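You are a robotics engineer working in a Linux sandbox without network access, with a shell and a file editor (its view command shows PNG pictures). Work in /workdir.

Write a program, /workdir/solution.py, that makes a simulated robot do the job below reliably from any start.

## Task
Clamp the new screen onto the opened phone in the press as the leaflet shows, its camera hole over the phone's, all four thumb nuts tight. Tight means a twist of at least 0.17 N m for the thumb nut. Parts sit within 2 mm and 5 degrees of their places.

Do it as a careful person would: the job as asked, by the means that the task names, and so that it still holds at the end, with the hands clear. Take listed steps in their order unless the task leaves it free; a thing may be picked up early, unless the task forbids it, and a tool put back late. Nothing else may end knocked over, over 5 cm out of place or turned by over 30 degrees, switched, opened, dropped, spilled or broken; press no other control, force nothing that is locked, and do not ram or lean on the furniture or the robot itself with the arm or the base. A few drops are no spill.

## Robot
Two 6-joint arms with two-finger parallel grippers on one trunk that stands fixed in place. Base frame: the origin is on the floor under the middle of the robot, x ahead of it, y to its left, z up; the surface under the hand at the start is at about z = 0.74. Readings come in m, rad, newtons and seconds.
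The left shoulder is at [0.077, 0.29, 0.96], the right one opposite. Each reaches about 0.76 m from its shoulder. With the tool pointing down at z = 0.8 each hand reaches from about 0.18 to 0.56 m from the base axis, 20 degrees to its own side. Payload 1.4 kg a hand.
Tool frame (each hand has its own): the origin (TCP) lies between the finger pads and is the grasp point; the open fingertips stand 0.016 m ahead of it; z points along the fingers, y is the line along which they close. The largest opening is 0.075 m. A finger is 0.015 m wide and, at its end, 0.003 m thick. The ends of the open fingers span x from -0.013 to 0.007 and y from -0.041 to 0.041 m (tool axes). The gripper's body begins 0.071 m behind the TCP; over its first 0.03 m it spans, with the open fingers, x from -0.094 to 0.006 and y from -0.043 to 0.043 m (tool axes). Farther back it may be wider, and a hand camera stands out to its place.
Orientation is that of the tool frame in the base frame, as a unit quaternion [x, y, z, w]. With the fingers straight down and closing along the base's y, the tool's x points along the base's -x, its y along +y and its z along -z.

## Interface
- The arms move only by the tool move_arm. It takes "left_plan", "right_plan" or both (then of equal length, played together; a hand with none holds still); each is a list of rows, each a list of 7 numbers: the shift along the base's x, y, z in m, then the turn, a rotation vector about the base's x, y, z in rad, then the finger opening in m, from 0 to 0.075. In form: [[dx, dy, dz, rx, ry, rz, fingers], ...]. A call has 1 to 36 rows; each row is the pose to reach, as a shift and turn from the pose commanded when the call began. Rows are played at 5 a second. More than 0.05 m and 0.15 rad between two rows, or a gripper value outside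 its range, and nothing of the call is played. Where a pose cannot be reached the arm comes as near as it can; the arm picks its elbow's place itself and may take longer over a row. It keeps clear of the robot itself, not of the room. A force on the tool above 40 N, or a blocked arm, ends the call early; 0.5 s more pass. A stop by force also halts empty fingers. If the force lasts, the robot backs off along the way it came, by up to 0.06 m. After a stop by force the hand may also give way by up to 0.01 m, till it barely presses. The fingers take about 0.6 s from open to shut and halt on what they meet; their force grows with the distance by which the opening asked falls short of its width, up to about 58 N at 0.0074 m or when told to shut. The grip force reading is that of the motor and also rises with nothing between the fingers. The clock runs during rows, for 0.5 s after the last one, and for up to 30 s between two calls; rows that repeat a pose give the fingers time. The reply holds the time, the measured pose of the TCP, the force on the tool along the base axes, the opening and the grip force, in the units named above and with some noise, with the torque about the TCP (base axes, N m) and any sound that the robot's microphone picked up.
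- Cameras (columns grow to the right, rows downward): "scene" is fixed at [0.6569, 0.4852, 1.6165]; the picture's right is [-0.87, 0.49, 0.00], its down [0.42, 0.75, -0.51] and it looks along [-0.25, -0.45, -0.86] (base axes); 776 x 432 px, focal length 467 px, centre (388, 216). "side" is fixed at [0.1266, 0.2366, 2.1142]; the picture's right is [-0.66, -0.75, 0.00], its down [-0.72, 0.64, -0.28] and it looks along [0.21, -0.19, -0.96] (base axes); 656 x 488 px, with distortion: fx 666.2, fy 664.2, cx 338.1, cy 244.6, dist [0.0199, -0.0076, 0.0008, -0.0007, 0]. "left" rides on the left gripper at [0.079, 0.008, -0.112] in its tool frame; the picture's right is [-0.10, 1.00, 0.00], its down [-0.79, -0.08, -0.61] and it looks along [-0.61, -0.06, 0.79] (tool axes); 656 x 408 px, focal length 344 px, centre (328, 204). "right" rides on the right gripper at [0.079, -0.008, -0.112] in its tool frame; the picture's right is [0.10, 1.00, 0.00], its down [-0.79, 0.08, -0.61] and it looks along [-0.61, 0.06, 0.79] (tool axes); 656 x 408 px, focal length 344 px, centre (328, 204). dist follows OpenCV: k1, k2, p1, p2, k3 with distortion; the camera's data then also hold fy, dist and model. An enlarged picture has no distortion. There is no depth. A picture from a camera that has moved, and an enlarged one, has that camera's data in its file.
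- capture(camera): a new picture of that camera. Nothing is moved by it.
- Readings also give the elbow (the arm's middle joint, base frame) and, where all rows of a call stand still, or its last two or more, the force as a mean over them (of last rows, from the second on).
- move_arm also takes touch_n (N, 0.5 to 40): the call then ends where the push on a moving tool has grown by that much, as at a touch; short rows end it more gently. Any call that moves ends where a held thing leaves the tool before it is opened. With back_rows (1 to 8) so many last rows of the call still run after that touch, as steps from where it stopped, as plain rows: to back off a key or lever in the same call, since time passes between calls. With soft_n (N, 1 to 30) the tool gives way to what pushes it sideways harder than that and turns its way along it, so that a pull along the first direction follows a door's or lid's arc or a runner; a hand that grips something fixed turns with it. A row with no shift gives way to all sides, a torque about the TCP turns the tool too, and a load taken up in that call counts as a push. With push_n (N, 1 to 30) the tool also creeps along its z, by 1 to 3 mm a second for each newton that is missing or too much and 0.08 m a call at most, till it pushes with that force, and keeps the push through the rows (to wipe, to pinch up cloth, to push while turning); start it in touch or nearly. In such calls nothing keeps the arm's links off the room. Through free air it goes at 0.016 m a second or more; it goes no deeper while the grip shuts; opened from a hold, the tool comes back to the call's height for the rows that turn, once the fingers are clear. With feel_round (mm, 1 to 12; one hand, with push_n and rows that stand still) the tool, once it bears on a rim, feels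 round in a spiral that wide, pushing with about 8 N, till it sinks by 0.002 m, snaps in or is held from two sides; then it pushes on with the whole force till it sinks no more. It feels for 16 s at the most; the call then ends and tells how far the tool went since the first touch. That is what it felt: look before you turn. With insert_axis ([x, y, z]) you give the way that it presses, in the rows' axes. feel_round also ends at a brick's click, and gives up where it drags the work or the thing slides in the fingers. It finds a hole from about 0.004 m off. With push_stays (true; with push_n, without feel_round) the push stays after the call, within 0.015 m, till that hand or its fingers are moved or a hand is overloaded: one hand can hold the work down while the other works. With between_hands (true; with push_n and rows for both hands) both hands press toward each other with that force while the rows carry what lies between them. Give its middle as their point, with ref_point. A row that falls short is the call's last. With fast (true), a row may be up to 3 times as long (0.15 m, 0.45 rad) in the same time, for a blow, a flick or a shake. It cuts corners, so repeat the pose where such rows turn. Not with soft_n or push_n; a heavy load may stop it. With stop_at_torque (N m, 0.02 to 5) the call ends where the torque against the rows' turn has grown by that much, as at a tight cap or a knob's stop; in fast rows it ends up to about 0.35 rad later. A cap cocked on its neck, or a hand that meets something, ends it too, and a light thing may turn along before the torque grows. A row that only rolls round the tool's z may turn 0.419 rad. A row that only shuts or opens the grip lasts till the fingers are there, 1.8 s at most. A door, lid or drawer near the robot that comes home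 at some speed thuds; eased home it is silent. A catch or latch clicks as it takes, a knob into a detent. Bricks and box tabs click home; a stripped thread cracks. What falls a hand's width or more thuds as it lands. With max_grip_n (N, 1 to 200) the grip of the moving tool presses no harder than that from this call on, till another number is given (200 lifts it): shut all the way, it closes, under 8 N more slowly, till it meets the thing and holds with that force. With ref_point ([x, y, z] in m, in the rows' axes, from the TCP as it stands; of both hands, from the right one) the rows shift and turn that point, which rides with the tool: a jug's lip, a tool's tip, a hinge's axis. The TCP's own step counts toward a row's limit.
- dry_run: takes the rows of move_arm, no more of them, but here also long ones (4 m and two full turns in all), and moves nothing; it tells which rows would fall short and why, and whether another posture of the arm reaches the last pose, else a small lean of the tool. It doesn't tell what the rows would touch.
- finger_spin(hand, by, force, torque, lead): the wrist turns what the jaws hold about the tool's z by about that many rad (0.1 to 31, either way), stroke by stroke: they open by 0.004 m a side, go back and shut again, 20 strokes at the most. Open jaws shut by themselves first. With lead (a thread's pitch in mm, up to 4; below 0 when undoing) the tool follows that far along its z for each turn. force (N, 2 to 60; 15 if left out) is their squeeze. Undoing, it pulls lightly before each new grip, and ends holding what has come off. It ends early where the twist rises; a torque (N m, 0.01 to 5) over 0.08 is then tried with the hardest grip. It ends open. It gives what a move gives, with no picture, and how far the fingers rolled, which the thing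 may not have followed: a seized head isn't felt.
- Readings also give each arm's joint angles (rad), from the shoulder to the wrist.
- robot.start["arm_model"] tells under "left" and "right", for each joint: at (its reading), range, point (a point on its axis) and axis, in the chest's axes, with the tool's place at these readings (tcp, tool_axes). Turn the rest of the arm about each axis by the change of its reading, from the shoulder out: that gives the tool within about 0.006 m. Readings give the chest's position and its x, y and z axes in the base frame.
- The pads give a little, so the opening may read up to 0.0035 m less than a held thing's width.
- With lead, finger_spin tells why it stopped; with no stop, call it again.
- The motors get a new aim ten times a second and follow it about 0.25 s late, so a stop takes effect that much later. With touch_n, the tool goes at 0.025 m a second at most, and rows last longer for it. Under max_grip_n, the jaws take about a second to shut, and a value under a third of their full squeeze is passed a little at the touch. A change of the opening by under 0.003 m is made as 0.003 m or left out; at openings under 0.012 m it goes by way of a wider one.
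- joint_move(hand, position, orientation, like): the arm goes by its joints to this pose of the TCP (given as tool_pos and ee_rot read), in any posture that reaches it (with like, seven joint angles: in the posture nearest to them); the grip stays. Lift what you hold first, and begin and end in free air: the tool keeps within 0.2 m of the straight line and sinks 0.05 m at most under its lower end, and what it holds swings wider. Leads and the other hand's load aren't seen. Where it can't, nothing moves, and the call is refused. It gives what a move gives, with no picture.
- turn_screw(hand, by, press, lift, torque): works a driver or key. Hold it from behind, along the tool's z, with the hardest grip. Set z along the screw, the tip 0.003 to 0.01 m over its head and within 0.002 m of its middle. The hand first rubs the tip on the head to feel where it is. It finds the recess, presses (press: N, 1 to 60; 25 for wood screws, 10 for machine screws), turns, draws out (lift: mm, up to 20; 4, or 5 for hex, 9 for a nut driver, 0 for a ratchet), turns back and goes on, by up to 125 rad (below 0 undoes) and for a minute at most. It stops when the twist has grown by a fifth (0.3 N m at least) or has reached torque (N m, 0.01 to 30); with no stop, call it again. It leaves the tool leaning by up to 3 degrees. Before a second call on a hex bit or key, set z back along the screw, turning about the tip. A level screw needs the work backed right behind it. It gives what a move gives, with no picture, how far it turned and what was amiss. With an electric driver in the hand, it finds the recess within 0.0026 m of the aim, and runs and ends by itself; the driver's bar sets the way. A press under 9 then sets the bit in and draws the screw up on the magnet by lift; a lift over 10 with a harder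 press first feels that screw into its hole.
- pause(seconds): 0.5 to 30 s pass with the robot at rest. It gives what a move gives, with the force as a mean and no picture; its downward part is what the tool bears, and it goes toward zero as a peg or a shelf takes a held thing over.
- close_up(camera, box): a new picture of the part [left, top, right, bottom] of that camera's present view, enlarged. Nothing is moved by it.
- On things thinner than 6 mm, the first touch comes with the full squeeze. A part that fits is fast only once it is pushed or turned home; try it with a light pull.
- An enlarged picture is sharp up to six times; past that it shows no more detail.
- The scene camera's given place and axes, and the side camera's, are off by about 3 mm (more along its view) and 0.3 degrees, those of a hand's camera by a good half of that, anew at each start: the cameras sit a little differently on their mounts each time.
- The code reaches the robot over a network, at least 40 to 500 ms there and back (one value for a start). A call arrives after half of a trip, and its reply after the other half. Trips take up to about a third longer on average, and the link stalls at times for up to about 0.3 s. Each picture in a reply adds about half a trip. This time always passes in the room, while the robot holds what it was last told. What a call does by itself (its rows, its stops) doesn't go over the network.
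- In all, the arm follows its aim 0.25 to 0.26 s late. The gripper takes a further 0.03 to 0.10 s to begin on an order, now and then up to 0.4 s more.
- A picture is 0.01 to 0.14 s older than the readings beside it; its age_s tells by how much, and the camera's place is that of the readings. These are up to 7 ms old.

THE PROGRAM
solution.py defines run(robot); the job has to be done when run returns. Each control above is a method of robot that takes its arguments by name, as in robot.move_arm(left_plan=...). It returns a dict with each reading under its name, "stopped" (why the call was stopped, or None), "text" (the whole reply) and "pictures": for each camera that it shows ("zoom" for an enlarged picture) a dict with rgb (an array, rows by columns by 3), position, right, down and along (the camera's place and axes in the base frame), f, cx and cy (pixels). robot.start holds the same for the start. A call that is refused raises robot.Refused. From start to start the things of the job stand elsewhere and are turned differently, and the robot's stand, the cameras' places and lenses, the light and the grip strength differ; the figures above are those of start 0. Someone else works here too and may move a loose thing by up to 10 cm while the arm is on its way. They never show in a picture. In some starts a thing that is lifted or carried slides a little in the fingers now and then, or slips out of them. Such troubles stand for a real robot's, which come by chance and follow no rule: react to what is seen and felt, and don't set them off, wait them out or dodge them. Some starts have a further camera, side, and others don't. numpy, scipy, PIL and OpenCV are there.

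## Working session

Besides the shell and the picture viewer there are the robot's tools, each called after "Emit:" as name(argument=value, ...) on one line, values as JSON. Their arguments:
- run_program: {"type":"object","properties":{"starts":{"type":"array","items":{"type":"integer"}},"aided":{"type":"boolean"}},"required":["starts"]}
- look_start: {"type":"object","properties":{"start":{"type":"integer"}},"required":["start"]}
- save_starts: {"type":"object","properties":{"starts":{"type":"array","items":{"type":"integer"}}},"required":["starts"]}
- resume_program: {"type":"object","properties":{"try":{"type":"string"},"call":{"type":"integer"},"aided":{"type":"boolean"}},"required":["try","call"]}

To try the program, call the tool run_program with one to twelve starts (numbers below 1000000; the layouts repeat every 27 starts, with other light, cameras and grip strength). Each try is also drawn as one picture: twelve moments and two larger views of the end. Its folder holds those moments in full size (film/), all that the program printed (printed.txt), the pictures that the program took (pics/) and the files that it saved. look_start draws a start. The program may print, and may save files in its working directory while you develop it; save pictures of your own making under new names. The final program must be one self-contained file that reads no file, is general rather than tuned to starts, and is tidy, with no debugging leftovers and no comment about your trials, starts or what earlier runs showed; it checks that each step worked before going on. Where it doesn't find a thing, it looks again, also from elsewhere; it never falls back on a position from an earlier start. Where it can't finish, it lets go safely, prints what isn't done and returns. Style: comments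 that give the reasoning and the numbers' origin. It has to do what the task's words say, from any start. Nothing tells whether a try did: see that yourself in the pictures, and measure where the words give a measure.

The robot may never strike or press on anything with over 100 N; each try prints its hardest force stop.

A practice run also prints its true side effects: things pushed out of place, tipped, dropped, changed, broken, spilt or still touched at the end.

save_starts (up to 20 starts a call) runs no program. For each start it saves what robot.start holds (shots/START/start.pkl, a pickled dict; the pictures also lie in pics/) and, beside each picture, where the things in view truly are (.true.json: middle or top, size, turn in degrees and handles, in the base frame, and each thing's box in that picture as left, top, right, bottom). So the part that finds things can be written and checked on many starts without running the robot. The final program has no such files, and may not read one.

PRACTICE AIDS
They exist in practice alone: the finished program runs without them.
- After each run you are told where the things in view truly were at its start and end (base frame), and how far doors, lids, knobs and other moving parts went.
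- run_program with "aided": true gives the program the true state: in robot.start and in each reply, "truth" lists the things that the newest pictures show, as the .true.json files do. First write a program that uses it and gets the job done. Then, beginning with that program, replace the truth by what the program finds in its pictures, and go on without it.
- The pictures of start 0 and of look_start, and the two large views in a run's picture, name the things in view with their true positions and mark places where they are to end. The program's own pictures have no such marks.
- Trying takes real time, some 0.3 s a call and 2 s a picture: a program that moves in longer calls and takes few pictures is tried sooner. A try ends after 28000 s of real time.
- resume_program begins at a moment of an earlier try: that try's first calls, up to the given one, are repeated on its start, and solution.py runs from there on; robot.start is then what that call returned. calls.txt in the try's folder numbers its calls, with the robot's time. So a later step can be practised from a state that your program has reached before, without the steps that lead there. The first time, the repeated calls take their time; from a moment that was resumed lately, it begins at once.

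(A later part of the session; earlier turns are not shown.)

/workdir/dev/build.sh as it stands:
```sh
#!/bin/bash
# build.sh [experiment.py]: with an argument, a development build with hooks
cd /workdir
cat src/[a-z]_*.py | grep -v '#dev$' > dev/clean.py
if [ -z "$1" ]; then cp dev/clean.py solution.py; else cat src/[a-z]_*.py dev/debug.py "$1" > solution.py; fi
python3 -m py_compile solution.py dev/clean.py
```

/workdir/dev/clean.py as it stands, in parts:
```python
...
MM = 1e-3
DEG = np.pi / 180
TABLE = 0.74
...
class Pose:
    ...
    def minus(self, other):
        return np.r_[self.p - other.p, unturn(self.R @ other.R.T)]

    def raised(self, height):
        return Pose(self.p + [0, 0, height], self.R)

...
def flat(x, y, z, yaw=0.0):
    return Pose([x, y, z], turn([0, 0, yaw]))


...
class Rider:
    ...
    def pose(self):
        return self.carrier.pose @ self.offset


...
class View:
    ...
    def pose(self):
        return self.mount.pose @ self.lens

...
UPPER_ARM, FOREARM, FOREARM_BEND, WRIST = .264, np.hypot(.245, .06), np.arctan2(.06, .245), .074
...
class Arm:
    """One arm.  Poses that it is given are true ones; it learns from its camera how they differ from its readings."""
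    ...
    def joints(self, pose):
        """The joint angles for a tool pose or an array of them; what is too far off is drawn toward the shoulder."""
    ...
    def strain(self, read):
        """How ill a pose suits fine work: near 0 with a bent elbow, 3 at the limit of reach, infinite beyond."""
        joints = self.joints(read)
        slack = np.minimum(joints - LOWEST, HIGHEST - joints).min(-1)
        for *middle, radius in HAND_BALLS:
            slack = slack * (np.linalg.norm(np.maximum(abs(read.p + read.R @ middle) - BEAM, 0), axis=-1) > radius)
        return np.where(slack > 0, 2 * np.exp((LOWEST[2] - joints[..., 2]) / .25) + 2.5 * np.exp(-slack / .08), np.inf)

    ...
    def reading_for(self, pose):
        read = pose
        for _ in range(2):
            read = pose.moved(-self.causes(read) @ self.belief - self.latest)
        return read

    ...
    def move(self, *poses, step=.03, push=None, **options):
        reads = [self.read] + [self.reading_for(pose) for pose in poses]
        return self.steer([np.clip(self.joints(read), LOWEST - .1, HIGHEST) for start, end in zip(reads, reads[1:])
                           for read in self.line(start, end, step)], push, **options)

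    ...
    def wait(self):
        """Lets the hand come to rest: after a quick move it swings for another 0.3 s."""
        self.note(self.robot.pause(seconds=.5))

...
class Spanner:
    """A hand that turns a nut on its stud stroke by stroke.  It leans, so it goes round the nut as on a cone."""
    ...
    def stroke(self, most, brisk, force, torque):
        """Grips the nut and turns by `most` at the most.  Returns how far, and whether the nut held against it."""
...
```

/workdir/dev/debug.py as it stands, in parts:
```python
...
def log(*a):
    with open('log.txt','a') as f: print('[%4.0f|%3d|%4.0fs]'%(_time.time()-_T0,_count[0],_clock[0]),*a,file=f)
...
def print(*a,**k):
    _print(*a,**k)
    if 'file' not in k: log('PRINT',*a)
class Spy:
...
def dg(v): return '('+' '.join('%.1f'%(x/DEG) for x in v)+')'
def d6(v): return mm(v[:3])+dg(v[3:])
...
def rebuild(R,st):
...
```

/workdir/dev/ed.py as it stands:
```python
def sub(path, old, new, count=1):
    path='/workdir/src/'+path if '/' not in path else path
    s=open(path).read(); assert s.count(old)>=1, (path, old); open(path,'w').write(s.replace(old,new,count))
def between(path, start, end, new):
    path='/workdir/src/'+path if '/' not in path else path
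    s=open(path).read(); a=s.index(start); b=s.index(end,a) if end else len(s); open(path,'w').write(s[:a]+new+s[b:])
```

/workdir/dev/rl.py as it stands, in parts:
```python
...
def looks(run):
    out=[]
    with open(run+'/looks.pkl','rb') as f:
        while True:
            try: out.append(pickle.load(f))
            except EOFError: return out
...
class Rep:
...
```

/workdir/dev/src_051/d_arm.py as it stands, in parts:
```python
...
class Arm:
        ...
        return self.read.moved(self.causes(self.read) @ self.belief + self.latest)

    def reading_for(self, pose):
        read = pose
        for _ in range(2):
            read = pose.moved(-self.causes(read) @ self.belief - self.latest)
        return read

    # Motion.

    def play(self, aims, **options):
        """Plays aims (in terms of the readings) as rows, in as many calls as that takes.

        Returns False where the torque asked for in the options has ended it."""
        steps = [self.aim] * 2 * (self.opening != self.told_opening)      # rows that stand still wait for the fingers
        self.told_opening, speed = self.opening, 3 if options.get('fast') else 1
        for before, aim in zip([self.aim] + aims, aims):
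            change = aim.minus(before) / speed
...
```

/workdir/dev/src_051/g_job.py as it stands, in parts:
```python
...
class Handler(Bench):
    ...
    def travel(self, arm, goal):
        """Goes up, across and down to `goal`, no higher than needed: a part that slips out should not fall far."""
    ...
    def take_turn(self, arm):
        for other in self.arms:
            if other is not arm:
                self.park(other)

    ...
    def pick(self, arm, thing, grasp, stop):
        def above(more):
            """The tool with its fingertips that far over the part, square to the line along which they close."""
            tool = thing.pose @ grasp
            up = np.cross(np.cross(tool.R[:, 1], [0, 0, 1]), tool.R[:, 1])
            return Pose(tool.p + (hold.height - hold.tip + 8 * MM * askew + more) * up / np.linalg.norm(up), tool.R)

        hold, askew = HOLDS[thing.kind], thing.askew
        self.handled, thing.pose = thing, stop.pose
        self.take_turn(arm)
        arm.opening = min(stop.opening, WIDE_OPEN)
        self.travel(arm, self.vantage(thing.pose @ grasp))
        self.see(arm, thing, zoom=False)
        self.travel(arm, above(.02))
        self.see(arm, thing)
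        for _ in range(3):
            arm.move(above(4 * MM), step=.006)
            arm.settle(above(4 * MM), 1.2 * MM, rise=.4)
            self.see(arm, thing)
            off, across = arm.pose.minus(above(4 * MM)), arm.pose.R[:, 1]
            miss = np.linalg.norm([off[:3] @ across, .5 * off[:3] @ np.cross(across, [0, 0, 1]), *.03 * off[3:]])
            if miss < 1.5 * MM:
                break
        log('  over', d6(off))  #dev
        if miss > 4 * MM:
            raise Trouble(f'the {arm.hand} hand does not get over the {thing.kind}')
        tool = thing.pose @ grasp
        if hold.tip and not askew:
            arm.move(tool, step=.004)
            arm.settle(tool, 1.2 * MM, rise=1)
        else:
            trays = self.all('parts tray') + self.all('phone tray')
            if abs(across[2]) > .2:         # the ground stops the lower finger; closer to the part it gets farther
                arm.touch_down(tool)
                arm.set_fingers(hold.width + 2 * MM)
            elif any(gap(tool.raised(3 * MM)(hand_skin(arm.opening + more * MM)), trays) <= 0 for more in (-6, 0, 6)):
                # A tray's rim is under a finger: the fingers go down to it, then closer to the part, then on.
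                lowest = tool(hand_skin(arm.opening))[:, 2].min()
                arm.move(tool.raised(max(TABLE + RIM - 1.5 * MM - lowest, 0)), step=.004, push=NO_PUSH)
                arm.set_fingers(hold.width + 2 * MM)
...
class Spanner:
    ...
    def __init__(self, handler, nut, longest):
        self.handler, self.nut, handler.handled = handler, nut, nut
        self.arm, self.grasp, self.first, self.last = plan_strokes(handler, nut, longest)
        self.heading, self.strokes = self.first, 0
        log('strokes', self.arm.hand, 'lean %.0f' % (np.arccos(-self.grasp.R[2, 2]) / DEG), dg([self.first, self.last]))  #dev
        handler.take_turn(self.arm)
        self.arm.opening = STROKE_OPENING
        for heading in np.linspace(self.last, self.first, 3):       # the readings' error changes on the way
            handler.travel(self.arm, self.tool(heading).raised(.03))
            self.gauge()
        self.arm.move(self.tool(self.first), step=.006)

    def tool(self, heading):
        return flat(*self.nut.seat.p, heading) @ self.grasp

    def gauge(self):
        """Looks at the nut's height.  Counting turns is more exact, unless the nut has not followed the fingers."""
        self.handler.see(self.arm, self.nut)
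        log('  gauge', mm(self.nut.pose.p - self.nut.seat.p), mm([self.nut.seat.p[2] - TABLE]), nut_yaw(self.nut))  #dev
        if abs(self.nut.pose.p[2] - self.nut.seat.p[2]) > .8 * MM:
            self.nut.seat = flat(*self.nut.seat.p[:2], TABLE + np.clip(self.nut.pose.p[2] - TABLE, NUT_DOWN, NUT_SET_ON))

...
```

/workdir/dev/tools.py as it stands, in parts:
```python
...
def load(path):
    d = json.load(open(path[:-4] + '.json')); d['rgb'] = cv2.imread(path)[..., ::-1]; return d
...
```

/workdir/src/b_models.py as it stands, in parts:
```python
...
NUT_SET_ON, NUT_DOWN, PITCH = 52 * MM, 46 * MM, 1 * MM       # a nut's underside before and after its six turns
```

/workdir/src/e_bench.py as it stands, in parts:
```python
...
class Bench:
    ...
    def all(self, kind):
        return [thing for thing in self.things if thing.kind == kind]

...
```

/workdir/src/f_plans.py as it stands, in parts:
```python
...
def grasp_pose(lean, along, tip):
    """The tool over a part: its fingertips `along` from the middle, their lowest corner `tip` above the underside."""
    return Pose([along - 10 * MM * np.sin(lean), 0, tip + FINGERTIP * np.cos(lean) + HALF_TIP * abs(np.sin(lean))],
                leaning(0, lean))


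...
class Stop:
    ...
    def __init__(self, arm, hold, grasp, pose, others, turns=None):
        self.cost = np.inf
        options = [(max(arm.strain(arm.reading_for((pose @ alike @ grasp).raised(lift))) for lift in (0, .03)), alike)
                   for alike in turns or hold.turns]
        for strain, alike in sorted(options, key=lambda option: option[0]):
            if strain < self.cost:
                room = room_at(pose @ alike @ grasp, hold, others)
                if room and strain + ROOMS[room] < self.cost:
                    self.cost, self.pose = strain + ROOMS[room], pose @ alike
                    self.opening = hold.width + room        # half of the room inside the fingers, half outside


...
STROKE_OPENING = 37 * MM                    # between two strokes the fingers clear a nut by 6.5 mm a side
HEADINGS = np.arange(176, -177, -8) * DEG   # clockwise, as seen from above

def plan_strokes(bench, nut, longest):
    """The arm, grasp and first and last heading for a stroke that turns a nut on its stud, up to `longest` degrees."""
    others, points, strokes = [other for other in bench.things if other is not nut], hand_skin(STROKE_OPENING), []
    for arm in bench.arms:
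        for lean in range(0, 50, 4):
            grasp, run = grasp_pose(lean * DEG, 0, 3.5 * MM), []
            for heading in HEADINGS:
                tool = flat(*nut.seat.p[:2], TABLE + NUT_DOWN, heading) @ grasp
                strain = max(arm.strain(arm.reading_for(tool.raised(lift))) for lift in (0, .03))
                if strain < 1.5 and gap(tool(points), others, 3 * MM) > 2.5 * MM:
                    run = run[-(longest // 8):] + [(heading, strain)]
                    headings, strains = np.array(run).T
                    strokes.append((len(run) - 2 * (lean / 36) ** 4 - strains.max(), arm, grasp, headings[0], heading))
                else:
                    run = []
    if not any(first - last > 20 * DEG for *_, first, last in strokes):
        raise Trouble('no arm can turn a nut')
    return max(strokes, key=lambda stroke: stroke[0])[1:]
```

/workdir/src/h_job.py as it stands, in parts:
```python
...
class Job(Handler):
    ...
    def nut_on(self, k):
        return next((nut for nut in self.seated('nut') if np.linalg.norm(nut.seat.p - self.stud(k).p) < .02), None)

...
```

```bash
cd /workdir; python3 - <<'E'
exec(open('/workdir/dev/ed.py').read())
between('g_job.py',"        self.arm, self.grasp, self.first, self.last = plan_strokes","    def tool(self, heading)","""        for _ in range(3):
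            self.arm, self.grasp, self.first, self.last = plan_strokes(handler, nut, longest)
            log('strokes', self.arm.hand, 'lean %.0f' % (np.arccos(-self.grasp.R[2, 2]) / DEG), dg([self.first, self.last]))  #dev
            handler.take_turn(self.arm)
            self.arm.opening = STROKE_OPENING
            # The readings' error changes on the way round, and may turn out to put an end of the stroke out of reach.
            tools = [self.tool(heading) for heading in np.linspace(self.last, self.first, 3)]
            for tool in tools:
                handler.travel(self.arm, tool.raised(.03))
                self.gauge()
            log('  strains', [round(float(self.arm.strain(self.arm.reading_for(tool))), 2) for tool in tools])  #dev
            if all(self.arm.strain(self.arm.reading_for(tool)) < 1.3 * EASY for tool in tools):
                break
        self.heading, self.strokes = self.first, 0
        self.arm.move(self.tool(self.first), step=.006)

""")
sub('f_plans.py',"if strain < 1.5 and gap","if strain < EASY and gap")
sub('f_plans.py',"""HEADINGS = np.arange(176""","""EASY = 1.5                                  # the most strain in a stroke; it leaves about 5 mm of reach to spare
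HEADINGS = np.arange(176""")
E
cat > dev/t64.py <<'E'
exec(open('/workdir/dev/rl.py').read())
np.set_printoptions(precision=2,suppress=True,linewidth=220)
run='/workdir/runs/051_start152'
L={st['call']:st for st in looks(run)}
for call,lean,hs,k in [(538,32,(104,-40),1),(549,32,(104,-40),1),(570,36,(96,-48),1),(581,36,(96,-48),1),(642,40,(64,-16),2),(651,40,(64,-16),2),(678,44,(64,-16),2)]:
    B=rebuild(Rep(run,L[call]),L[call]); A=B.arms[1]; nut=B.nut_on(k); g=grasp_pose(lean*DEG,0,3.5*MM)
    for z in (nut.seat.p[2],TABLE+NUT_DOWN):
      print(call,[(h,[round(float(A.strain(A.reading_for((flat(*nut.seat.p[:2],z,h*DEG)@g).raised(l)))),2) for l in (0,.03)],A.joints(A.reading_for(flat(*nut.seat.p[:2],z,h*DEG)@g))[2].round(2)) for h in hs])
    print('   replan',(lambda r:(r[0].hand,round(np.arccos(-r[1].R[2,2])/DEG),r[2]/DEG,r[3]/DEG))(plan_strokes(B,nut,160)))
for e in (.5,.55,.6,.65,.7,.8,.9):
    print(e,2*np.exp((.5-e)/.25)+2.5*np.exp(-(e-.5)/.08),1000*np.sqrt(UPPER_ARM**2+FOREARM**2+2*UPPER_ARM*FOREARM*np.cos(e-FOREARM_BEND)))
E
dev/build.sh dev/full.py; python3 dev/t64.py
```

```text
538 [(104, [0.9, 1.69], np.float64(0.74)), (-40, [0.47, 0.69], np.float64(0.87))]
538 [(104, [0.83, 1.43], np.float64(0.75)), (-40, [0.45, 0.63], np.float64(0.89))]
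   replan ('right', 32, np.float64(104.0), np.float64(-40.0))
549 [(104, [inf, inf], np.float64(0.44)), (-40, [0.49, 0.74], np.float64(0.86))]
549 [(104, [inf, inf], np.float64(0.47)), (-40, [0.47, 0.67], np.float64(0.88))]
   replan ('right', 32, np.float64(96.0), np.float64(-40.0))
570 [(96, [0.62, 1.04], np.float64(0.81)), (-48, [0.93, 1.72], np.float64(0.73))]
570 [(96, [0.58, 0.91], np.float64(0.83)), (-48, [0.86, 1.46], np.float64(0.75))]
   replan ('right', 36, np.float64(96.0), np.float64(-48.0))
581 [(96, [0.5, 0.78], np.float64(0.86)), (-48, [0.98, 1.97], np.float64(0.72))]
581 [(96, [0.47, 0.7], np.float64(0.88)), (-48, [0.9, 1.63], np.float64(0.74))]
   replan ('right', 32, np.float64(96.0), np.float64(-40.0))
642 [(64, [0.89, 1.49], np.float64(0.74)), (-16, [0.95, 1.7], np.float64(0.73))]
642 [(64, [0.83, 1.3], np.float64(0.75)), (-16, [0.88, 1.45], np.float64(0.74))]
   replan ('right', 40, np.float64(64.0), np.float64(-16.0))
651 [(64, [1.36, 3.17], np.float64(0.66)), (-16, [1.13, 2.24], np.float64(0.7))]
651 [(64, [1.24, 2.48], np.float64(0.68)), (-16, [1.04, 1.85], np.float64(0.71))]
   replan ('right', 44, np.float64(64.0), np.float64(-16.0))
678 [(64, [0.46, 0.62], np.float64(0.88)), (-16, [0.41, 0.54], np.float64(0.9))]
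678 [(64, [0.45, 0.58], np.float64(0.89)), (-16, [0.4, 0.51], np.float64(0.91))]
   replan ('right', 44, np.float64(64.0), np.float64(-16.0))
0.5 4.5 511.8918648202175
0.55 2.9756150774534382 510.06107828978776
0.6 2.056902084221754 507.9116938030378
0.65 1.4810106893003738 505.44505686970933
0.7 1.1038704247941904 502.6627116455045
0.8 0.6611827884644268 496.1580603808087
0.9 0.42063790348702446 488.4140272274045
```

```bash
cd /workdir; sed -n 581,603p runs/051_start152/calls.txt | tr '\n' ';'; echo; sed -n 650,659p runs/051_start152/calls.txt | tr '\n' ';'; echo; grep -c joint_move runs/0[45]*/calls.txt | grep -v ':0'
```

```text
581 887.0 s close_up;582 888.4 s move_arm;583 890.7 s move_arm;584 893.4 s move_arm;585 896.7 s move_arm;586 899.0 s move_arm;587 901.7 s move_arm;588 904.8 s move_arm;589 906.9 s move_arm;590 909.6 s move_arm;591 912.9 s move_arm;592 915.2 s move_arm;593 917.9 s move_arm;594 921.2 s move_arm;595 923.5 s move_arm;596 926.2 s move_arm;597 929.6 s move_arm;598 931.9 s move_arm;599 934.6 s move_arm;600 937.9 s move_arm;601 939.1 s pause;602 939.3 s close_up;603 940.7 s move_arm;
650 1041.2 s pause;651 1041.4 s close_up;652 1043.0 s move_arm;653 1044.0 s move_arm;654 1046.3 s move_arm;655 1048.2 s move_arm;656 1050.8 s move_arm;657 1053.9 s move_arm;658 1055.1 s pause;659 1056.2 s pause;
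runs/040_start18/calls.txt:1
runs/041_start38/calls.txt:1
runs/041_start43/calls.txt:1
runs/043_start54/calls.txt:1
runs/043_start58/calls.txt:2
runs/049_start65/calls.txt:1
runs/049_start73/calls.txt:1
runs/051_start154/calls.txt:1
```

```bash
cd /workdir; cat > dev/x3.py <<'E'
def run(robot):
    run_='/workdir/runs/051_start152'
    f=open(run_+'/looks.pkl','rb')
    while True:
        st=_pk.load(f)
        if st['call']==651: break
    R=Spy(robot); R.start=_pk.load(open(run_+'/state_start.pkl','rb')); _count[0]=649
    B=rebuild(R,st); A=B.arms[1]
    np.set_printoptions(precision=3,suppress=True,linewidth=220)
    _p=Arm.play
    def play(s,aims,**o):
        r=_p(s,aims,**o)
        log('play',len(aims),o,'q',s.motors,'aim-q',s.joints(s.aim)-s.motors,'sag',s.sag,'yield',s.yielding,'read-aim',d6(s.read.minus(s.aim)),s.force,s.torque,[l for l in _robot[0]['text'].split('\n') if not l.startswith(('left_','chest','right_'))],_robot[0]['right_joint angles'])
        if len(aims)>3: log('   aims',*[s.joints(a) for a in aims])
        return r
    Arm.play=play
    S=Spanner.__new__(Spanner); S.handler,S.nut,S.arm,S.grasp,S.first,S.last=B,B.nut_on(2),A,grasp_pose(40*DEG,0,3.5*MM),64*DEG,-16*DEG
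    S.heading,S.strokes=S.first,0
    try:
        for i in range(3): S.stroke(9,True,15,.3); A.wait(); log('rest',d6(A.pose.minus(S.tool(S.heading))))
    except Trouble as e: log(e)
E
dev/build.sh dev/x3.py
```

```text
(no output)
```

Emit:
resume_program(try="051_start152", call=649, aided=true)

```text
start 152: the program ran to its end; ended at 1055 s after 9 calls; force stops 0; side effects: pr nut0 is still touched; picture: runs/052_start152/film.png
truly, at the start (base frame, m): red press pad middle [0.578, -0.287, 0.748], turned -89.0 degrees; gold opened phone middle [0.532, 0.198, 0.748], turned -73.0 degrees; white-rimmed screen middle [0.523, 0.251, 0.754], turned -85.0 degrees; clear press plate middle [0.575, -0.179, 0.762], turned -89.0 degrees; thumb nut middle [0.47, -0.14, 0.751], turned -89.0 degrees; thumb nut middle [0.471, -0.192, 0.751], turned -89.0 degrees; thumb nut middle [0.473, -0.244, 0.751], turned -89.0 degrees; thumb nut middle [0.474, -0.296, 0.751], turned -89.0 degrees; screen press bed middle [0.56, -0.01, 0.769], turned -90.0 degrees; blue parts tray middle [0.519, 0.242, 0.745], turned -73.0 degrees; blue parts tray middle [0.551, -0.216, 0.745], turned -89.0 degrees
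truly, at the end (base frame, m): red press pad middle [0.56, -0.01, 0.758], turned -90.0 degrees; gold opened phone middle [0.56, -0.009, 0.766], turned -90.0 degrees; white-rimmed screen middle [0.559, -0.01, 0.772], turned -90.0 degrees; clear press plate middle [0.559, -0.01, 0.792], turned -90.0 degrees; thumb nut middle [0.602, -0.06, 0.799], turned -164.0 degrees; thumb nut middle [0.601, 0.04, 0.794], turned 23.0 degrees; thumb nut middle [0.518, -0.06, 0.794], turned 23.0 degrees; thumb nut middle [0.517, 0.04, 0.799], turned -44.0 degrees; screen press bed middle [0.559, -0.01, 0.769], turned -90.0 degrees; blue parts tray middle [0.551, -0.216, 0.745], turned -89.0 degrees; screen press leaflet middle [0.84, -0.051, 0.873], turned -88.0 degrees; blue parts tray middle [0.519, 0.242, 0.745], turned -73.0 degrees
```

```bash
cd /workdir; cut -c1-700 runs/052_start152/log.txt
```

```text
[1307|651|1041s] look r  all 0.84/0.61 surp (-0.2 0.4 0.3)(0.1 -0.1 0.0) err (-7.9 1.3 6.6)(1.4 -4.9 2.0) scree:0.66 plate:0.98 *nut:0.89 bed:0.89 phone:0.81  2.9s
[1307|651|1041s]   gauge (-0.0 -0.1 0.0) (52.0) T -74.0 0.792
[1308|652|1043s] play 1 {} q [0.316 1.219 0.665 0.789 0.461 0.633] aim-q [ 0.005  0.021 -0.009  0.007 -0.003  0.001] sag [ 0.002 -0.01  -0.001 -0.008 -0.    -0.005] yield [0. 0. 0. 0. 0. 0.] read-aim (3.8 -3.1 9.0)(0.5 -0.8 -0.4) [-0.6 -0.2  0. ] [ 0.    0.02 -0.02] ['time_s: 1042.9', "right joints allow a turn about the tool's z of: [0.349, -1.396]"] [0.316, 1.22, 0.0, 0.663, 0.791, 1.11, -0.634]
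[1309|653|1044s] play 1 {} q [0.316 1.224 0.668 0.796 0.474 0.634] aim-q [ 0.003  0.014 -0.006  0.005  0.004 -0.004] sag [ 0.002 -0.003 -0.011  0.001  0.003 -0.005] yield [0. 0. 0. 0. 0. 0.] read-aim (3.5 -2.9 6.7)(-0.1 -0.9 -0.2) [-2.9 -0.7  0.5] [-0.04 -0.02  0.01] ['time_s: 1044.0', "right joints allow a turn about the tool's z of: [0.524, -1.396]"] [0.316, 1.223, 0.0, 0.668, 0.794, 1.096, -0.634]
[1314|654|1046s] play 1 {'max_grip_n': 15} q [0.316 1.224 0.668 0.791 0.47  0.634] aim-q [ 0.003  0.014 -0.006  0.01   0.008 -0.004] sag [ 0.002 -0.008 -0.004 -0.006 -0.    -0.005] yield [0. 0. 0. 0. 0. 0.] read-aim (4.6 -2.8 6.9)(-0.0 -1.2 -0.3) [-0.9 -0.3  1.4] [-0.01  0.07 -0.01] ['time_s: 1046.3', "right joints allow a turn about the tool's z of: [0.524, -1.396]"] [0.316, 1.227, 0.0, 0.663, 0.794, 1.101, -0.634]
[1319|655|1048s] play 6 {'fast': True, 'stop_at_torque': 0.3} q [ 0.503  1.2    0.715  0.766 -0.483 -0.678] aim-q [ 0.006  0.013 -0.019 -0.001 -0.012 -0.017] sag [ 0.002 -0.008 -0.004 -0.006 -0.    -0.005] yield [0. 0. 0. 0. 0. 0.] read-aim (-1.6 -4.8 0.0)(-0.2 0.9 0.7) [ 0.8 -0.3 -1.4] [-0.06 -0.02 -0.01] ['time_s: 1048.3', "right joints allow a turn about the tool's z of: [1.222, -0.524]"] [0.504, 1.201, 0.0, 0.714, 0.766, 2.056, 0.679]
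[1319|655|1048s]    aims [0.338 1.112 0.848 0.633 0.383 0.483] [0.368 1.031 1.02  0.47  0.23  0.259] [ 0.416  0.995  1.098  0.389 -0.015 -0.041] [ 0.465  1.065  1.01   0.474 -0.261 -0.339] [ 0.495  1.138  0.854  0.626 -0.417 -0.561] [ 0.509  1.213  0.696  0.765 -0.496 -0.695]
[1319|655|1048s]   stroke 80 True (-0.1 0.3 0.1)(0.3 -0.1 0.1) end (-1.9 0.1 -1.8)(-0.1 0.5 0.0) (22.6) 13.8 [ 0.8 -0.3 -1.4] [-6. -2. -1.] T -152.0 0.792
[1322|656|1050s] rest (-1.2 0.1 -1.0)(-0.1 0.2 -0.1)
[1326|657|1052s] play 6 {'fast': True} q [0.311 1.249 0.625 0.831 0.47  0.639] aim-q [-0.002 -0.01   0.02  -0.03   0.005 -0.002] sag [ 0.002 -0.008 -0.004 -0.006 -0.    -0.005] yield [0. 0. 0. 0. 0. 0.] read-aim (-3.9 0.8 -1.2)(-0.6 0.9 0.2) [-3.2 -0.9  0.7] [-0.03  0.04 -0.02] ['time_s: 1052.1', "right joints allow a turn about the tool's z of: [0.349, -1.396]"] [0.311, 1.25, 0.0, 0.623, 0.831, 1.101, -0.637]
[1326|657|1052s]    aims [ 0.48   1.099  0.876  0.609 -0.397 -0.539] [ 0.45   1.028  1.029  0.46  -0.241 -0.318] [ 0.401  0.995  1.098  0.389  0.004 -0.021] [0.353 1.068 1.003 0.481 0.248 0.277] [0.323 1.149 0.832 0.644 0.4   0.501] [0.309 1.239 0.644 0.801 0.475 0.637]
[1332|658|1055s] play 1 {'max_grip_n': 15} q [0.31  1.231 0.632 0.777 0.497 0.636] aim-q [-0.001  0.008  0.012  0.024 -0.022  0.001] sag [ 0.002 -0.016  0.009 -0.018 -0.001 -0.007] yield [0. 0. 0. 0. 0. 0.] read-aim (6.6 7.9 11.1)(1.8 -2.0 0.7) [1.1 0.1 2.5] [ 0.06  0.   -0.01] ['time_s: 1055.2', "right joints allow a turn about the tool's z of: [0.349, -1.396]"] [0.311, 1.23, 0.0, 0.634, 0.775, 1.075, -0.635]
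[1332|658|1055s]   MISSED (0.0) (7.8 6.0 9.5)(2.1 -2.1 0.9)
[1332|658|1055s] the fingers did not close on a nut
```

```bash
cd /workdir; python3 - <<'E'
exec(open('/workdir/dev/ed.py').read())
sub('d_arm.py',"""    # Motion.
""","""    def effort(self, pose):
        \"\"\"The strain of working at a true pose, to which the hand comes down from 30 mm above.\"\"\"
        return max(self.strain(self.reading_for(pose.raised(lift))) for lift in (0, .03))

    # Motion.
""")
between('f_plans.py',"        options = [(max(arm.strain","        for strain, alike in sorted","        options = [(arm.effort(pose @ alike @ grasp), alike) for alike in turns or hold.turns]\n")
sub('f_plans.py',"strain = max(arm.strain(arm.reading_for(tool.raised(lift))) for lift in (0, .03))","strain = arm.effort(tool)")
sub('f_plans.py',"it leaves about 5 mm of reach to spare","it leaves 6 mm of reach to spare")
sub('g_job.py',"round(float(self.arm.strain(self.arm.reading_for(tool))), 2)","round(float(self.arm.effort(tool)), 2)")
sub('g_job.py',"if all(self.arm.strain(self.arm.reading_for(tool)) < 1.3 * EASY for tool in tools):","if max(map(self.arm.effort, tools)) < 1.5 * EASY:")
E
cat > dev/only.py <<'E'
_steps=Job.steps
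Job.steps=lambda s:[x for x in _steps(s) if x[0].startswith(('sight','right','laying','setting'))]
E
cat dev/only.py dev/full.py > dev/x2.py; dev/build.sh dev/x2.py; cat dev/slips.py; python3 -c "
print([(s,s%27) for s in range(177,260) if s%27<20])"
```

```text
exec(open('/workdir/dev/rl.py').read())
import re,sys
for run in sorted(sum([glob.glob('/workdir/runs/%s_*'%a) for a in sys.argv[1:]],[])):
    L=open(run+'/log.txt').read().split('\n'); calls=[int(re.match(r'\[ *\d+\| *(\d+)',l).group(1)) for l in L if 'reply' in l and 'left the tool' in l]
    if not calls: continue
    LK=looks(run); times={int(l.split()[0]):(float(l.split()[1]),l.split()[-1]) for l in open(run+'/calls.txt') if l.split()[0].isdigit()}
    for c in calls:
        b=[s for s in LK if s['call']<c][-1]; a=[s for s in LK if s['call']>c][0]
        ld=[l for l in b['loads'] if l]
        if not ld: print(run,c,'no load'); continue
        kind=b['things'][ld[0][0]][0]; p=b['things'][ld[0][0]][1]; bed=[t for t in b['things'] if t[0]=='bed'][0][1]
        tb=[(t['centre'],t['yaw']+90,t['tilt']) for t in b['truth'] if NAMES[kind] in t['name']]
        ta=[(t['centre'],t['yaw']+90,t['tilt']) for t in a['truth'] if NAMES[kind] in t['name']]
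        row=[re.search(r'row \d+',l).group(0) for l in L if 'reply' in l and 'left the tool' in l and '|%3d|'%c in l]
        print(run[-11:],c,kind,'last look',b['call'],row,'dt %.1f'%(times[c][0]-times[b['call']][0]),'bed',bed[:2],'\n    from',[t for t in tb if t[0] not in [u[0] for u in ta]],'to',[t for t in ta if t[0] not in [u[0] for u in tb]])
[(177, 15), (178, 16), (179, 17), (180, 18), (181, 19), (189, 0), (190, 1), (191, 2), (192, 3), (193, 4), (194, 5), (195, 6), (196, 7), (197, 8), (198, 9), (199, 10), (200, 11), (201, 12), (202, 13), (203, 14), (204, 15), (205, 16), (206, 17), (207, 18), (208, 19), (216, 0), (217, 1), (218, 2), (219, 3), (220, 4), (221, 5), (222, 6), (223, 7), (224, 8), (225, 9), (226, 10), (227, 11), (228, 12), (229, 13), (230, 14), (231, 15), (232, 16), (233, 17), (234, 18), (235, 19), (243, 0), (244, 1), (245, 2), (246, 3), (247, 4), (248, 5), (249, 6), (250, 7), (251, 8), (252, 9), (253, 10), (254, 11), (255, 12), (256, 13), (257, 14), (258, 15), (259, 16)]
```

Emit:
run_program(starts=[189,191,192,193,196,198,200,202,205,207,179,181], aided=true)

```text
start 189: the program ran to its end; ended at 595 s after 458 calls; force stops 0; side effects: none; picture: runs/053_start189/film.png
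truly, at the start (base frame, m): red press pad middle [0.515, -0.193, 0.748], turned -95.0 degrees; gold opened phone middle [0.535, 0.25, 0.748], turned -84.0 degrees; white-rimmed screen middle [0.53, 0.26, 0.754], turned -175.0 degrees; clear press plate middle [0.525, -0.085, 0.762], turned -95.0 degrees; thumb nut middle [0.426, -0.033, 0.751], turned -95.0 degrees; thumb nut middle [0.421, -0.085, 0.751], turned -95.0 degrees; thumb nut middle [0.416, -0.137, 0.751], turned -95.0 degrees; thumb nut middle [0.411, -0.189, 0.751], turned -95.0 degrees; screen press bed middle [0.51, 0.09, 0.769], turned -90.0 degrees; blue parts tray middle [0.531, 0.296, 0.745], turned -84.0 degrees; blue parts tray middle [0.497, -0.118, 0.745], turned -95.0 degrees
truly, at the end (base frame, m): red press pad middle [0.51, 0.09, 0.758], turned -90.0 degrees; gold opened phone middle [0.51, 0.09, 0.766], turned -90.0 degrees; white-rimmed screen middle [0.51, 0.09, 0.772], turned -90.0 degrees; clear press plate middle [0.51, 0.091, 0.792], turned -90.0 degrees; thumb nut middle [0.468, 0.04, 0.799], turned -79.0 degrees; thumb nut middle [0.552, 0.04, 0.799], turned -78.0 degrees; thumb nut middle [0.468, 0.14, 0.799], turned -64.0 degrees; thumb nut middle [0.552, 0.14, 0.799], turned -63.0 degrees; blue parts tray middle [0.531, 0.296, 0.745], turned -84.0 degrees
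The screen is clamped on and all four nuts are tight.

start 191: the program ran to its end; ended at 578 s after 437 calls; force stops 0; side effects: none; picture: runs/053_start191/film.png
truly, at the start (base frame, m): red press pad middle [0.535, -0.342, 0.748], turned -90.0 degrees; gold opened phone middle [0.451, 0.125, 0.748], turned -96.0 degrees; white-rimmed screen middle [0.514, 0.229, 0.752], turned 155.0 degrees; clear press plate middle [0.535, -0.234, 0.762], turned -90.0 degrees; thumb nut middle [0.431, -0.192, 0.751], turned -90.0 degrees; thumb nut middle [0.431, -0.244, 0.751], turned -90.0 degrees; thumb nut middle [0.431, -0.296, 0.751], turned -90.0 degrees; thumb nut middle [0.431, -0.348, 0.751], turned -90.0 degrees; blue parts tray middle [0.51, -0.27, 0.745], turned -90.0 degrees; blue parts tray middle [0.455, 0.17, 0.745], turned -96.0 degrees; screen press bed middle [0.51, -0.06, 0.769], turned -90.0 degrees; screen press leaflet middle [0.741, -0.114, 0.873], turned -92.0 degrees
truly, at the end (base frame, m): red press pad middle [0.51, -0.061, 0.758], turned -90.0 degrees; gold opened phone middle [0.51, -0.06, 0.766], turned -90.0 degrees; white-rimmed screen middle [0.51, -0.061, 0.772], turned -90.0 degrees; clear press plate middle [0.509, -0.06, 0.792], turned -90.0 degrees; thumb nut middle [0.552, -0.11, 0.799], turned -76.0 degrees; thumb nut middle [0.468, -0.01, 0.799], turned -60.0 degrees; thumb nut middle [0.468, -0.11, 0.799], turned -61.0 degrees; thumb nut middle [0.552, -0.01, 0.799], turned -46.0 degrees; blue parts tray middle [0.51, -0.27, 0.745], turned -90.0 degrees; blue parts tray middle [0.456, 0.17, 0.745], turned -96.0 degrees
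The screen is clamped on and all four nuts are tight.

start 192: the program ran to its end; ended at 620 s after 506 calls; force stops 0; side effects: none; picture: runs/053_start192/film.png
truly, at the start (base frame, m): red press pad middle [0.535, -0.342, 0.748], turned -90.0 degrees; gold opened phone middle [0.526, 0.129, 0.748], turned -72.0 degrees; white-rimmed screen middle [0.482, 0.157, 0.754], turned 24.0 degrees; clear press plate middle [0.535, -0.234, 0.762], turned -90.0 degrees; thumb nut middle [0.431, -0.192, 0.751], turned -90.0 degrees; thumb nut middle [0.431, -0.244, 0.751], turned -90.0 degrees; thumb nut middle [0.431, -0.296, 0.751], turned -90.0 degrees; thumb nut middle [0.431, -0.348, 0.751], turned -90.0 degrees; blue parts tray middle [0.51, -0.27, 0.745], turned -90.0 degrees; screen press bed middle [0.51, -0.06, 0.769], turned -90.0 degrees; blue parts tray middle [0.512, 0.173, 0.745], turned -72.0 degrees
truly, at the end (base frame, m): red press pad middle [0.51, -0.06, 0.758], turned -90.0 degrees; gold opened phone middle [0.51, -0.06, 0.766], turned -90.0 degrees; white-rimmed screen middle [0.51, -0.06, 0.772], turned -90.0 degrees; clear press plate middle [0.509, -0.061, 0.792], turned -90.0 degrees; thumb nut middle [0.468, -0.01, 0.799], turned -60.0 degrees; thumb nut middle [0.552, -0.11, 0.799], turned -61.0 degrees; thumb nut middle [0.468, -0.11, 0.799], turned -75.0 degrees; thumb nut middle [0.552, -0.01, 0.799], turned -60.0 degrees; blue parts tray middle [0.51, -0.27, 0.745], turned -90.0 degrees
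Trouble in setting on nut 3: the right camera does not show the nut where it was.
The screen is clamped on and all four nuts are tight.

start 193: the program ran to its end; ended at 561 s after 470 calls; force stops 0; side effects: none; picture: runs/053_start193/film.png
truly, at the start (base frame, m): red press pad middle [0.526, -0.24, 0.748], turned -84.0 degrees; gold opened phone middle [0.477, 0.195, 0.748], turned -93.0 degrees; white-rimmed screen middle [0.446, 0.247, 0.754], turned -159.0 degrees; clear press plate middle [0.514, -0.133, 0.762], turned -84.0 degrees; thumb nut middle [0.407, -0.102, 0.751], turned -84.0 degrees; thumb nut middle [0.412, -0.154, 0.751], turned -84.0 degrees; thumb nut middle [0.418, -0.206, 0.751], turned -84.0 degrees; thumb nut middle [0.423, -0.257, 0.751], turned -84.0 degrees; blue parts tray middle [0.494, -0.171, 0.745], turned -84.0 degrees; screen press bed middle [0.51, 0.04, 0.769], turned -90.0 degrees; blue parts tray middle [0.479, 0.241, 0.745], turned -93.0 degrees
truly, at the end (base frame, m): red press pad middle [0.51, 0.04, 0.758], turned -90.0 degrees; gold opened phone middle [0.51, 0.04, 0.766], turned -90.0 degrees; white-rimmed screen middle [0.51, 0.04, 0.772], turned -90.0 degrees; clear press plate middle [0.509, 0.04, 0.792], turned -90.0 degrees; thumb nut middle [0.552, 0.09, 0.799], turned -55.0 degrees; thumb nut middle [0.468, -0.01, 0.799], turned -70.0 degrees; thumb nut middle [0.552, -0.01, 0.799], turned -71.0 degrees; thumb nut middle [0.468, 0.09, 0.799], turned -39.0 degrees; blue parts tray middle [0.479, 0.241, 0.745], turned -93.0 degrees
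The screen is clamped on and all four nuts are tight.

start 196: the program ran to its end; ended at 590 s after 492 calls; force stops 0; side effects: none; picture: runs/053_start196/film.png
truly, at the start (base frame, m): red press pad middle [0.514, -0.283, 0.748], turned -93.0 degrees; gold opened phone middle [0.52, 0.166, 0.748], turned -85.0 degrees; white-rimmed screen middle [0.474, 0.178, 0.754], turned -130.0 degrees; clear press plate middle [0.52, -0.175, 0.762], turned -93.0 degrees; thumb nut middle [0.418, -0.128, 0.751], turned -93.0 degrees; thumb nut middle [0.416, -0.18, 0.751], turned -93.0 degrees; thumb nut middle [0.413, -0.231, 0.751], turned -93.0 degrees; thumb nut middle [0.41, -0.283, 0.751], turned -93.0 degrees; blue parts tray middle [0.493, -0.21, 0.745], turned -93.0 degrees; screen press bed middle [0.51, -0.01, 0.769], turned -90.0 degrees; blue parts tray middle [0.516, 0.212, 0.745], turned -85.0 degrees
truly, at the end (base frame, m): red press pad middle [0.51, -0.01, 0.758], turned -90.0 degrees; gold opened phone middle [0.51, -0.01, 0.766], turned -90.0 degrees; white-rimmed screen middle [0.51, -0.01, 0.772], turned -90.0 degrees; clear press plate middle [0.509, -0.011, 0.792], turned -90.0 degrees; thumb nut middle [0.552, 0.04, 0.799], turned -77.0 degrees; thumb nut middle [0.468, -0.06, 0.799], turned -75.0 degrees; thumb nut middle [0.552, -0.06, 0.799], turned -77.0 degrees; thumb nut middle [0.468, 0.04, 0.799], turned -48.0 degrees; blue parts tray middle [0.493, -0.21, 0.745], turned -93.0 degrees
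Trouble in laying in the screen: the right camera does not show the screen where it was.
The screen is clamped on and all four nuts are tight.

start 198: the program ran to its end; ended at 575 s after 464 calls; force stops 0; side effects: none; picture: runs/053_start198/film.png
truly, at the start (base frame, m): red press pad middle [0.568, -0.282, 0.748], turned -91.0 degrees; gold opened phone middle [0.588, 0.173, 0.748], turned -90.0 degrees; white-rimmed screen middle [0.567, 0.257, 0.753], turned -135.0 degrees; clear press plate middle [0.57, -0.174, 0.762], turned -91.0 degrees; thumb nut middle [0.466, -0.13, 0.751], turned -91.0 degrees; thumb nut middle [0.466, -0.182, 0.751], turned -91.0 degrees; thumb nut middle [0.465, -0.234, 0.751], turned -91.0 degrees; thumb nut middle [0.464, -0.286, 0.751], turned -91.0 degrees; blue parts tray middle [0.544, -0.209, 0.745], turned -91.0 degrees; screen press bed middle [0.56, -0.01, 0.769], turned -90.0 degrees; blue parts tray middle [0.588, 0.219, 0.745], turned -90.0 degrees
truly, at the end (base frame, m): red press pad middle [0.56, -0.01, 0.758], turned -90.0 degrees; gold opened phone middle [0.56, -0.01, 0.766], turned -90.0 degrees; white-rimmed screen middle [0.56, -0.01, 0.772], turned -90.0 degrees; clear press plate middle [0.56, -0.01, 0.792], turned -90.0 degrees; thumb nut middle [0.602, -0.06, 0.799], turned -91.0 degrees; thumb nut middle [0.602, 0.04, 0.799], turned -75.0 degrees; thumb nut middle [0.518, 0.04, 0.799], turned -76.0 degrees; thumb nut middle [0.518, -0.06, 0.799], turned -61.0 degrees
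The screen is clamped on and all four nuts are tight.

start 200: the program ran to its end; ended at 585 s after 449 calls; force stops 0; side effects: none; picture: runs/053_start200/film.png
truly, at the start (base frame, m): red press pad middle [0.567, -0.333, 0.748], turned -89.0 degrees; gold opened phone middle [0.569, 0.107, 0.748], turned -92.0 degrees; white-rimmed screen middle [0.594, 0.223, 0.752], turned -101.0 degrees; clear press plate middle [0.565, -0.225, 0.762], turned -89.0 degrees; thumb nut middle [0.461, -0.185, 0.751], turned -89.0 degrees; thumb nut middle [0.462, -0.237, 0.751], turned -89.0 degrees; thumb nut middle [0.462, -0.289, 0.751], turned -89.0 degrees; thumb nut middle [0.463, -0.341, 0.751], turned -89.0 degrees; blue parts tray middle [0.541, -0.262, 0.745], turned -89.0 degrees; screen press bed middle [0.56, -0.06, 0.769], turned -90.0 degrees; blue parts tray middle [0.57, 0.153, 0.745], turned -92.0 degrees
truly, at the end (base frame, m): red press pad middle [0.56, -0.06, 0.758], turned -90.0 degrees; gold opened phone middle [0.56, -0.06, 0.766], turned -90.0 degrees; white-rimmed screen middle [0.56, -0.06, 0.772], turned -90.0 degrees; clear press plate middle [0.56, -0.061, 0.792], turned -90.0 degrees; thumb nut middle [0.518, -0.11, 0.799], turned -75.0 degrees; thumb nut middle [0.518, -0.01, 0.799], turned -74.0 degrees; thumb nut middle [0.602, -0.11, 0.799], turned -69.0 degrees; thumb nut middle [0.602, -0.01, 0.799], turned -59.0 degrees
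The screen is clamped on and all four nuts are tight.

start 202: the program ran to its end; ended at 659 s after 499 calls; force stops 0; side effects: none; picture: runs/053_start202/film.png
truly, at the start (base frame, m): red press pad middle [0.611, -0.236, 0.748], turned -89.0 degrees; gold opened phone middle [0.586, 0.225, 0.748], turned -102.0 degrees; white-rimmed screen middle [0.541, 0.328, 0.752], turned 123.0 degrees; clear press plate middle [0.61, -0.128, 0.762], turned -89.0 degrees; thumb nut middle [0.505, -0.087, 0.751], turned -89.0 degrees; thumb nut middle [0.506, -0.139, 0.751], turned -89.0 degrees; thumb nut middle [0.506, -0.191, 0.751], turned -89.0 degrees; thumb nut middle [0.507, -0.243, 0.751], turned -89.0 degrees; screen press bed middle [0.61, 0.04, 0.769], turned -90.0 degrees; blue parts tray middle [0.595, 0.27, 0.745], turned -102.0 degrees; blue parts tray middle [0.585, -0.165, 0.745], turned -89.0 degrees
truly, at the end (base frame, m): red press pad middle [0.609, 0.041, 0.758], turned 90.0 degrees; gold opened phone middle [0.61, 0.04, 0.766], turned -90.0 degrees; white-rimmed screen middle [0.61, 0.04, 0.772], turned -90.0 degrees; clear press plate middle [0.609, 0.04, 0.792], turned -90.0 degrees; thumb nut middle [0.652, 0.09, 0.799], turned -60.0 degrees; thumb nut middle [0.568, -0.01, 0.799], turned -75.0 degrees; thumb nut middle [0.652, -0.01, 0.799], turned -75.0 degrees; thumb nut middle [0.568, 0.09, 0.799], turned -30.0 degrees
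Trouble in setting on nut 4: the left camera does not show the nut where it was.
The screen is clamped on and all four nuts are tight.

start 205: the program ran to its end; ended at 558 s after 453 calls; force stops 0; side effects: none; picture: runs/053_start205/film.png
truly, at the start (base frame, m): red press pad middle [0.531, -0.292, 0.748], turned -89.0 degrees; gold opened phone middle [0.511, 0.199, 0.748], turned -98.0 degrees; white-rimmed screen middle [0.53, 0.24, 0.754], turned -116.0 degrees; clear press plate middle [0.529, -0.184, 0.762], turned -89.0 degrees; thumb nut middle [0.424, -0.144, 0.751], turned -89.0 degrees; thumb nut middle [0.425, -0.196, 0.751], turned -89.0 degrees; thumb nut middle [0.426, -0.248, 0.751], turned -89.0 degrees; thumb nut middle [0.427, -0.3, 0.751], turned -89.0 degrees; blue parts tray middle [0.504, -0.221, 0.745], turned -89.0 degrees; screen press bed middle [0.51, -0.01, 0.769], turned -90.0 degrees; blue parts tray middle [0.517, 0.244, 0.745], turned -98.0 degrees
truly, at the end (base frame, m): red press pad middle [0.51, -0.01, 0.758], turned -90.0 degrees; gold opened phone middle [0.51, -0.01, 0.766], turned -90.0 degrees; white-rimmed screen middle [0.51, -0.01, 0.772], turned -90.0 degrees; clear press plate middle [0.509, -0.011, 0.792], turned -90.0 degrees; thumb nut middle [0.552, 0.04, 0.799], turned -75.0 degrees; thumb nut middle [0.552, -0.06, 0.799], turned -74.0 degrees; thumb nut middle [0.468, -0.06, 0.799], turned -59.0 degrees; thumb nut middle [0.468, 0.04, 0.799], turned -44.0 degrees; blue parts tray middle [0.504, -0.221, 0.745], turned -89.0 degrees
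The screen is clamped on and all four nuts are tight.

start 207: the program ran to its end; ended at 575 s after 437 calls; force stops 0; side effects: none; picture: runs/053_start207/film.png
truly, at the start (base frame, m): red press pad middle [0.581, -0.394, 0.748], turned -78.0 degrees; gold opened phone middle [0.543, 0.078, 0.748], turned -84.0 degrees; white-rimmed screen middle [0.506, 0.093, 0.754], turned 104.0 degrees; clear press plate middle [0.559, -0.288, 0.762], turned -78.0 degrees; thumb nut middle [0.449, -0.268, 0.751], turned -78.0 degrees; thumb nut middle [0.459, -0.319, 0.751], turned -78.0 degrees; thumb nut middle [0.47, -0.37, 0.751], turned -78.0 degrees; thumb nut middle [0.48, -0.421, 0.751], turned -78.0 degrees; blue parts tray middle [0.539, 0.124, 0.745], turned -84.0 degrees; blue parts tray middle [0.542, -0.328, 0.745], turned -78.0 degrees; screen press bed middle [0.56, -0.11, 0.769], turned -90.0 degrees
truly, at the end (base frame, m): red press pad middle [0.56, -0.11, 0.758], turned -90.0 degrees; gold opened phone middle [0.56, -0.11, 0.766], turned -90.0 degrees; white-rimmed screen middle [0.56, -0.11, 0.772], turned -90.0 degrees; clear press plate middle [0.559, -0.11, 0.792], turned -90.0 degrees; thumb nut middle [0.602, -0.06, 0.799], turned -46.0 degrees; thumb nut middle [0.518, -0.16, 0.799], turned -62.0 degrees; thumb nut middle [0.602, -0.16, 0.799], turned -47.0 degrees; thumb nut middle [0.518, -0.06, 0.799], turned -33.0 degrees; blue parts tray middle [0.542, -0.328, 0.745], turned -78.0 degrees
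The screen is clamped on and all four nuts are tight.

start 179: the program ran to its end; ended at 580 s after 456 calls; force stops 0; side effects: none; picture: runs/053_start179/film.png
truly, at the start (base frame, m): red press pad middle [0.578, -0.287, 0.748], turned -89.0 degrees; gold opened phone middle [0.532, 0.198, 0.748], turned -73.0 degrees; white-rimmed screen middle [0.523, 0.251, 0.754], turned -85.0 degrees; clear press plate middle [0.575, -0.179, 0.762], turned -89.0 degrees; thumb nut middle [0.47, -0.14, 0.751], turned -89.0 degrees; thumb nut middle [0.471, -0.192, 0.751], turned -89.0 degrees; thumb nut middle [0.473, -0.244, 0.751], turned -89.0 degrees; thumb nut middle [0.474, -0.296, 0.751], turned -89.0 degrees; blue parts tray middle [0.551, -0.216, 0.745], turned -89.0 degrees; screen press bed middle [0.56, -0.01, 0.769], turned -90.0 degrees; blue parts tray middle [0.519, 0.242, 0.745], turned -73.0 degrees
truly, at the end (base frame, m): red press pad middle [0.559, -0.012, 0.758], turned -89.0 degrees; gold opened phone middle [0.558, -0.012, 0.766], turned -89.0 degrees; white-rimmed screen middle [0.559, -0.012, 0.772], turned -89.0 degrees; clear press plate middle [0.559, -0.012, 0.792], turned -89.0 degrees; thumb nut middle [0.6, 0.039, 0.799], turned -74.0 degrees; thumb nut middle [0.602, -0.061, 0.799], turned -73.0 degrees; thumb nut middle [0.518, -0.063, 0.799], turned -58.0 degrees; thumb nut middle [0.516, 0.037, 0.799], turned -58.0 degrees; blue parts tray middle [0.519, 0.241, 0.745], turned -73.0 degrees
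The screen is clamped on and all four nuts are tight.

start 181: the program ran to its end; ended at 694 s after 486 calls; force stops 0; side effects: none; picture: runs/053_start181/film.png
truly, at the start (base frame, m): red press pad middle [0.521, -0.247, 0.748], turned -99.0 degrees; gold opened phone middle [0.461, 0.221, 0.748], turned -89.0 degrees; white-rimmed screen middle [0.476, 0.246, 0.754], turned -42.0 degrees; clear press plate middle [0.538, -0.14, 0.762], turned -99.0 degrees; thumb nut middle [0.441, -0.083, 0.751], turned -99.0 degrees; thumb nut middle [0.433, -0.134, 0.751], turned -99.0 degrees; thumb nut middle [0.426, -0.185, 0.751], turned -99.0 degrees; thumb nut middle [0.418, -0.237, 0.751], turned -99.0 degrees; blue parts tray middle [0.508, -0.172, 0.745], turned -99.0 degrees; screen press bed middle [0.51, 0.04, 0.769], turned -90.0 degrees; blue parts tray middle [0.461, 0.267, 0.745], turned -89.0 degrees
truly, at the end (base frame, m): red press pad middle [0.51, 0.04, 0.758], turned -90.0 degrees; gold opened phone middle [0.51, 0.04, 0.766], turned -90.0 degrees; white-rimmed screen middle [0.51, 0.04, 0.772], turned -90.0 degrees; clear press plate middle [0.509, 0.04, 0.792], turned -90.0 degrees; thumb nut middle [0.468, -0.01, 0.799], turned -98.0 degrees; thumb nut middle [0.468, 0.09, 0.799], turned -67.0 degrees; thumb nut middle [0.552, 0.09, 0.799], turned -63.0 degrees; thumb nut middle [0.552, -0.01, 0.799], turned -83.0 degrees; blue parts tray middle [0.461, 0.268, 0.745], turned -89.0 degrees
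Trouble in setting on nut 2: the right camera does not show the nut where it was.
The screen is clamped on and all four nuts are tight.
```

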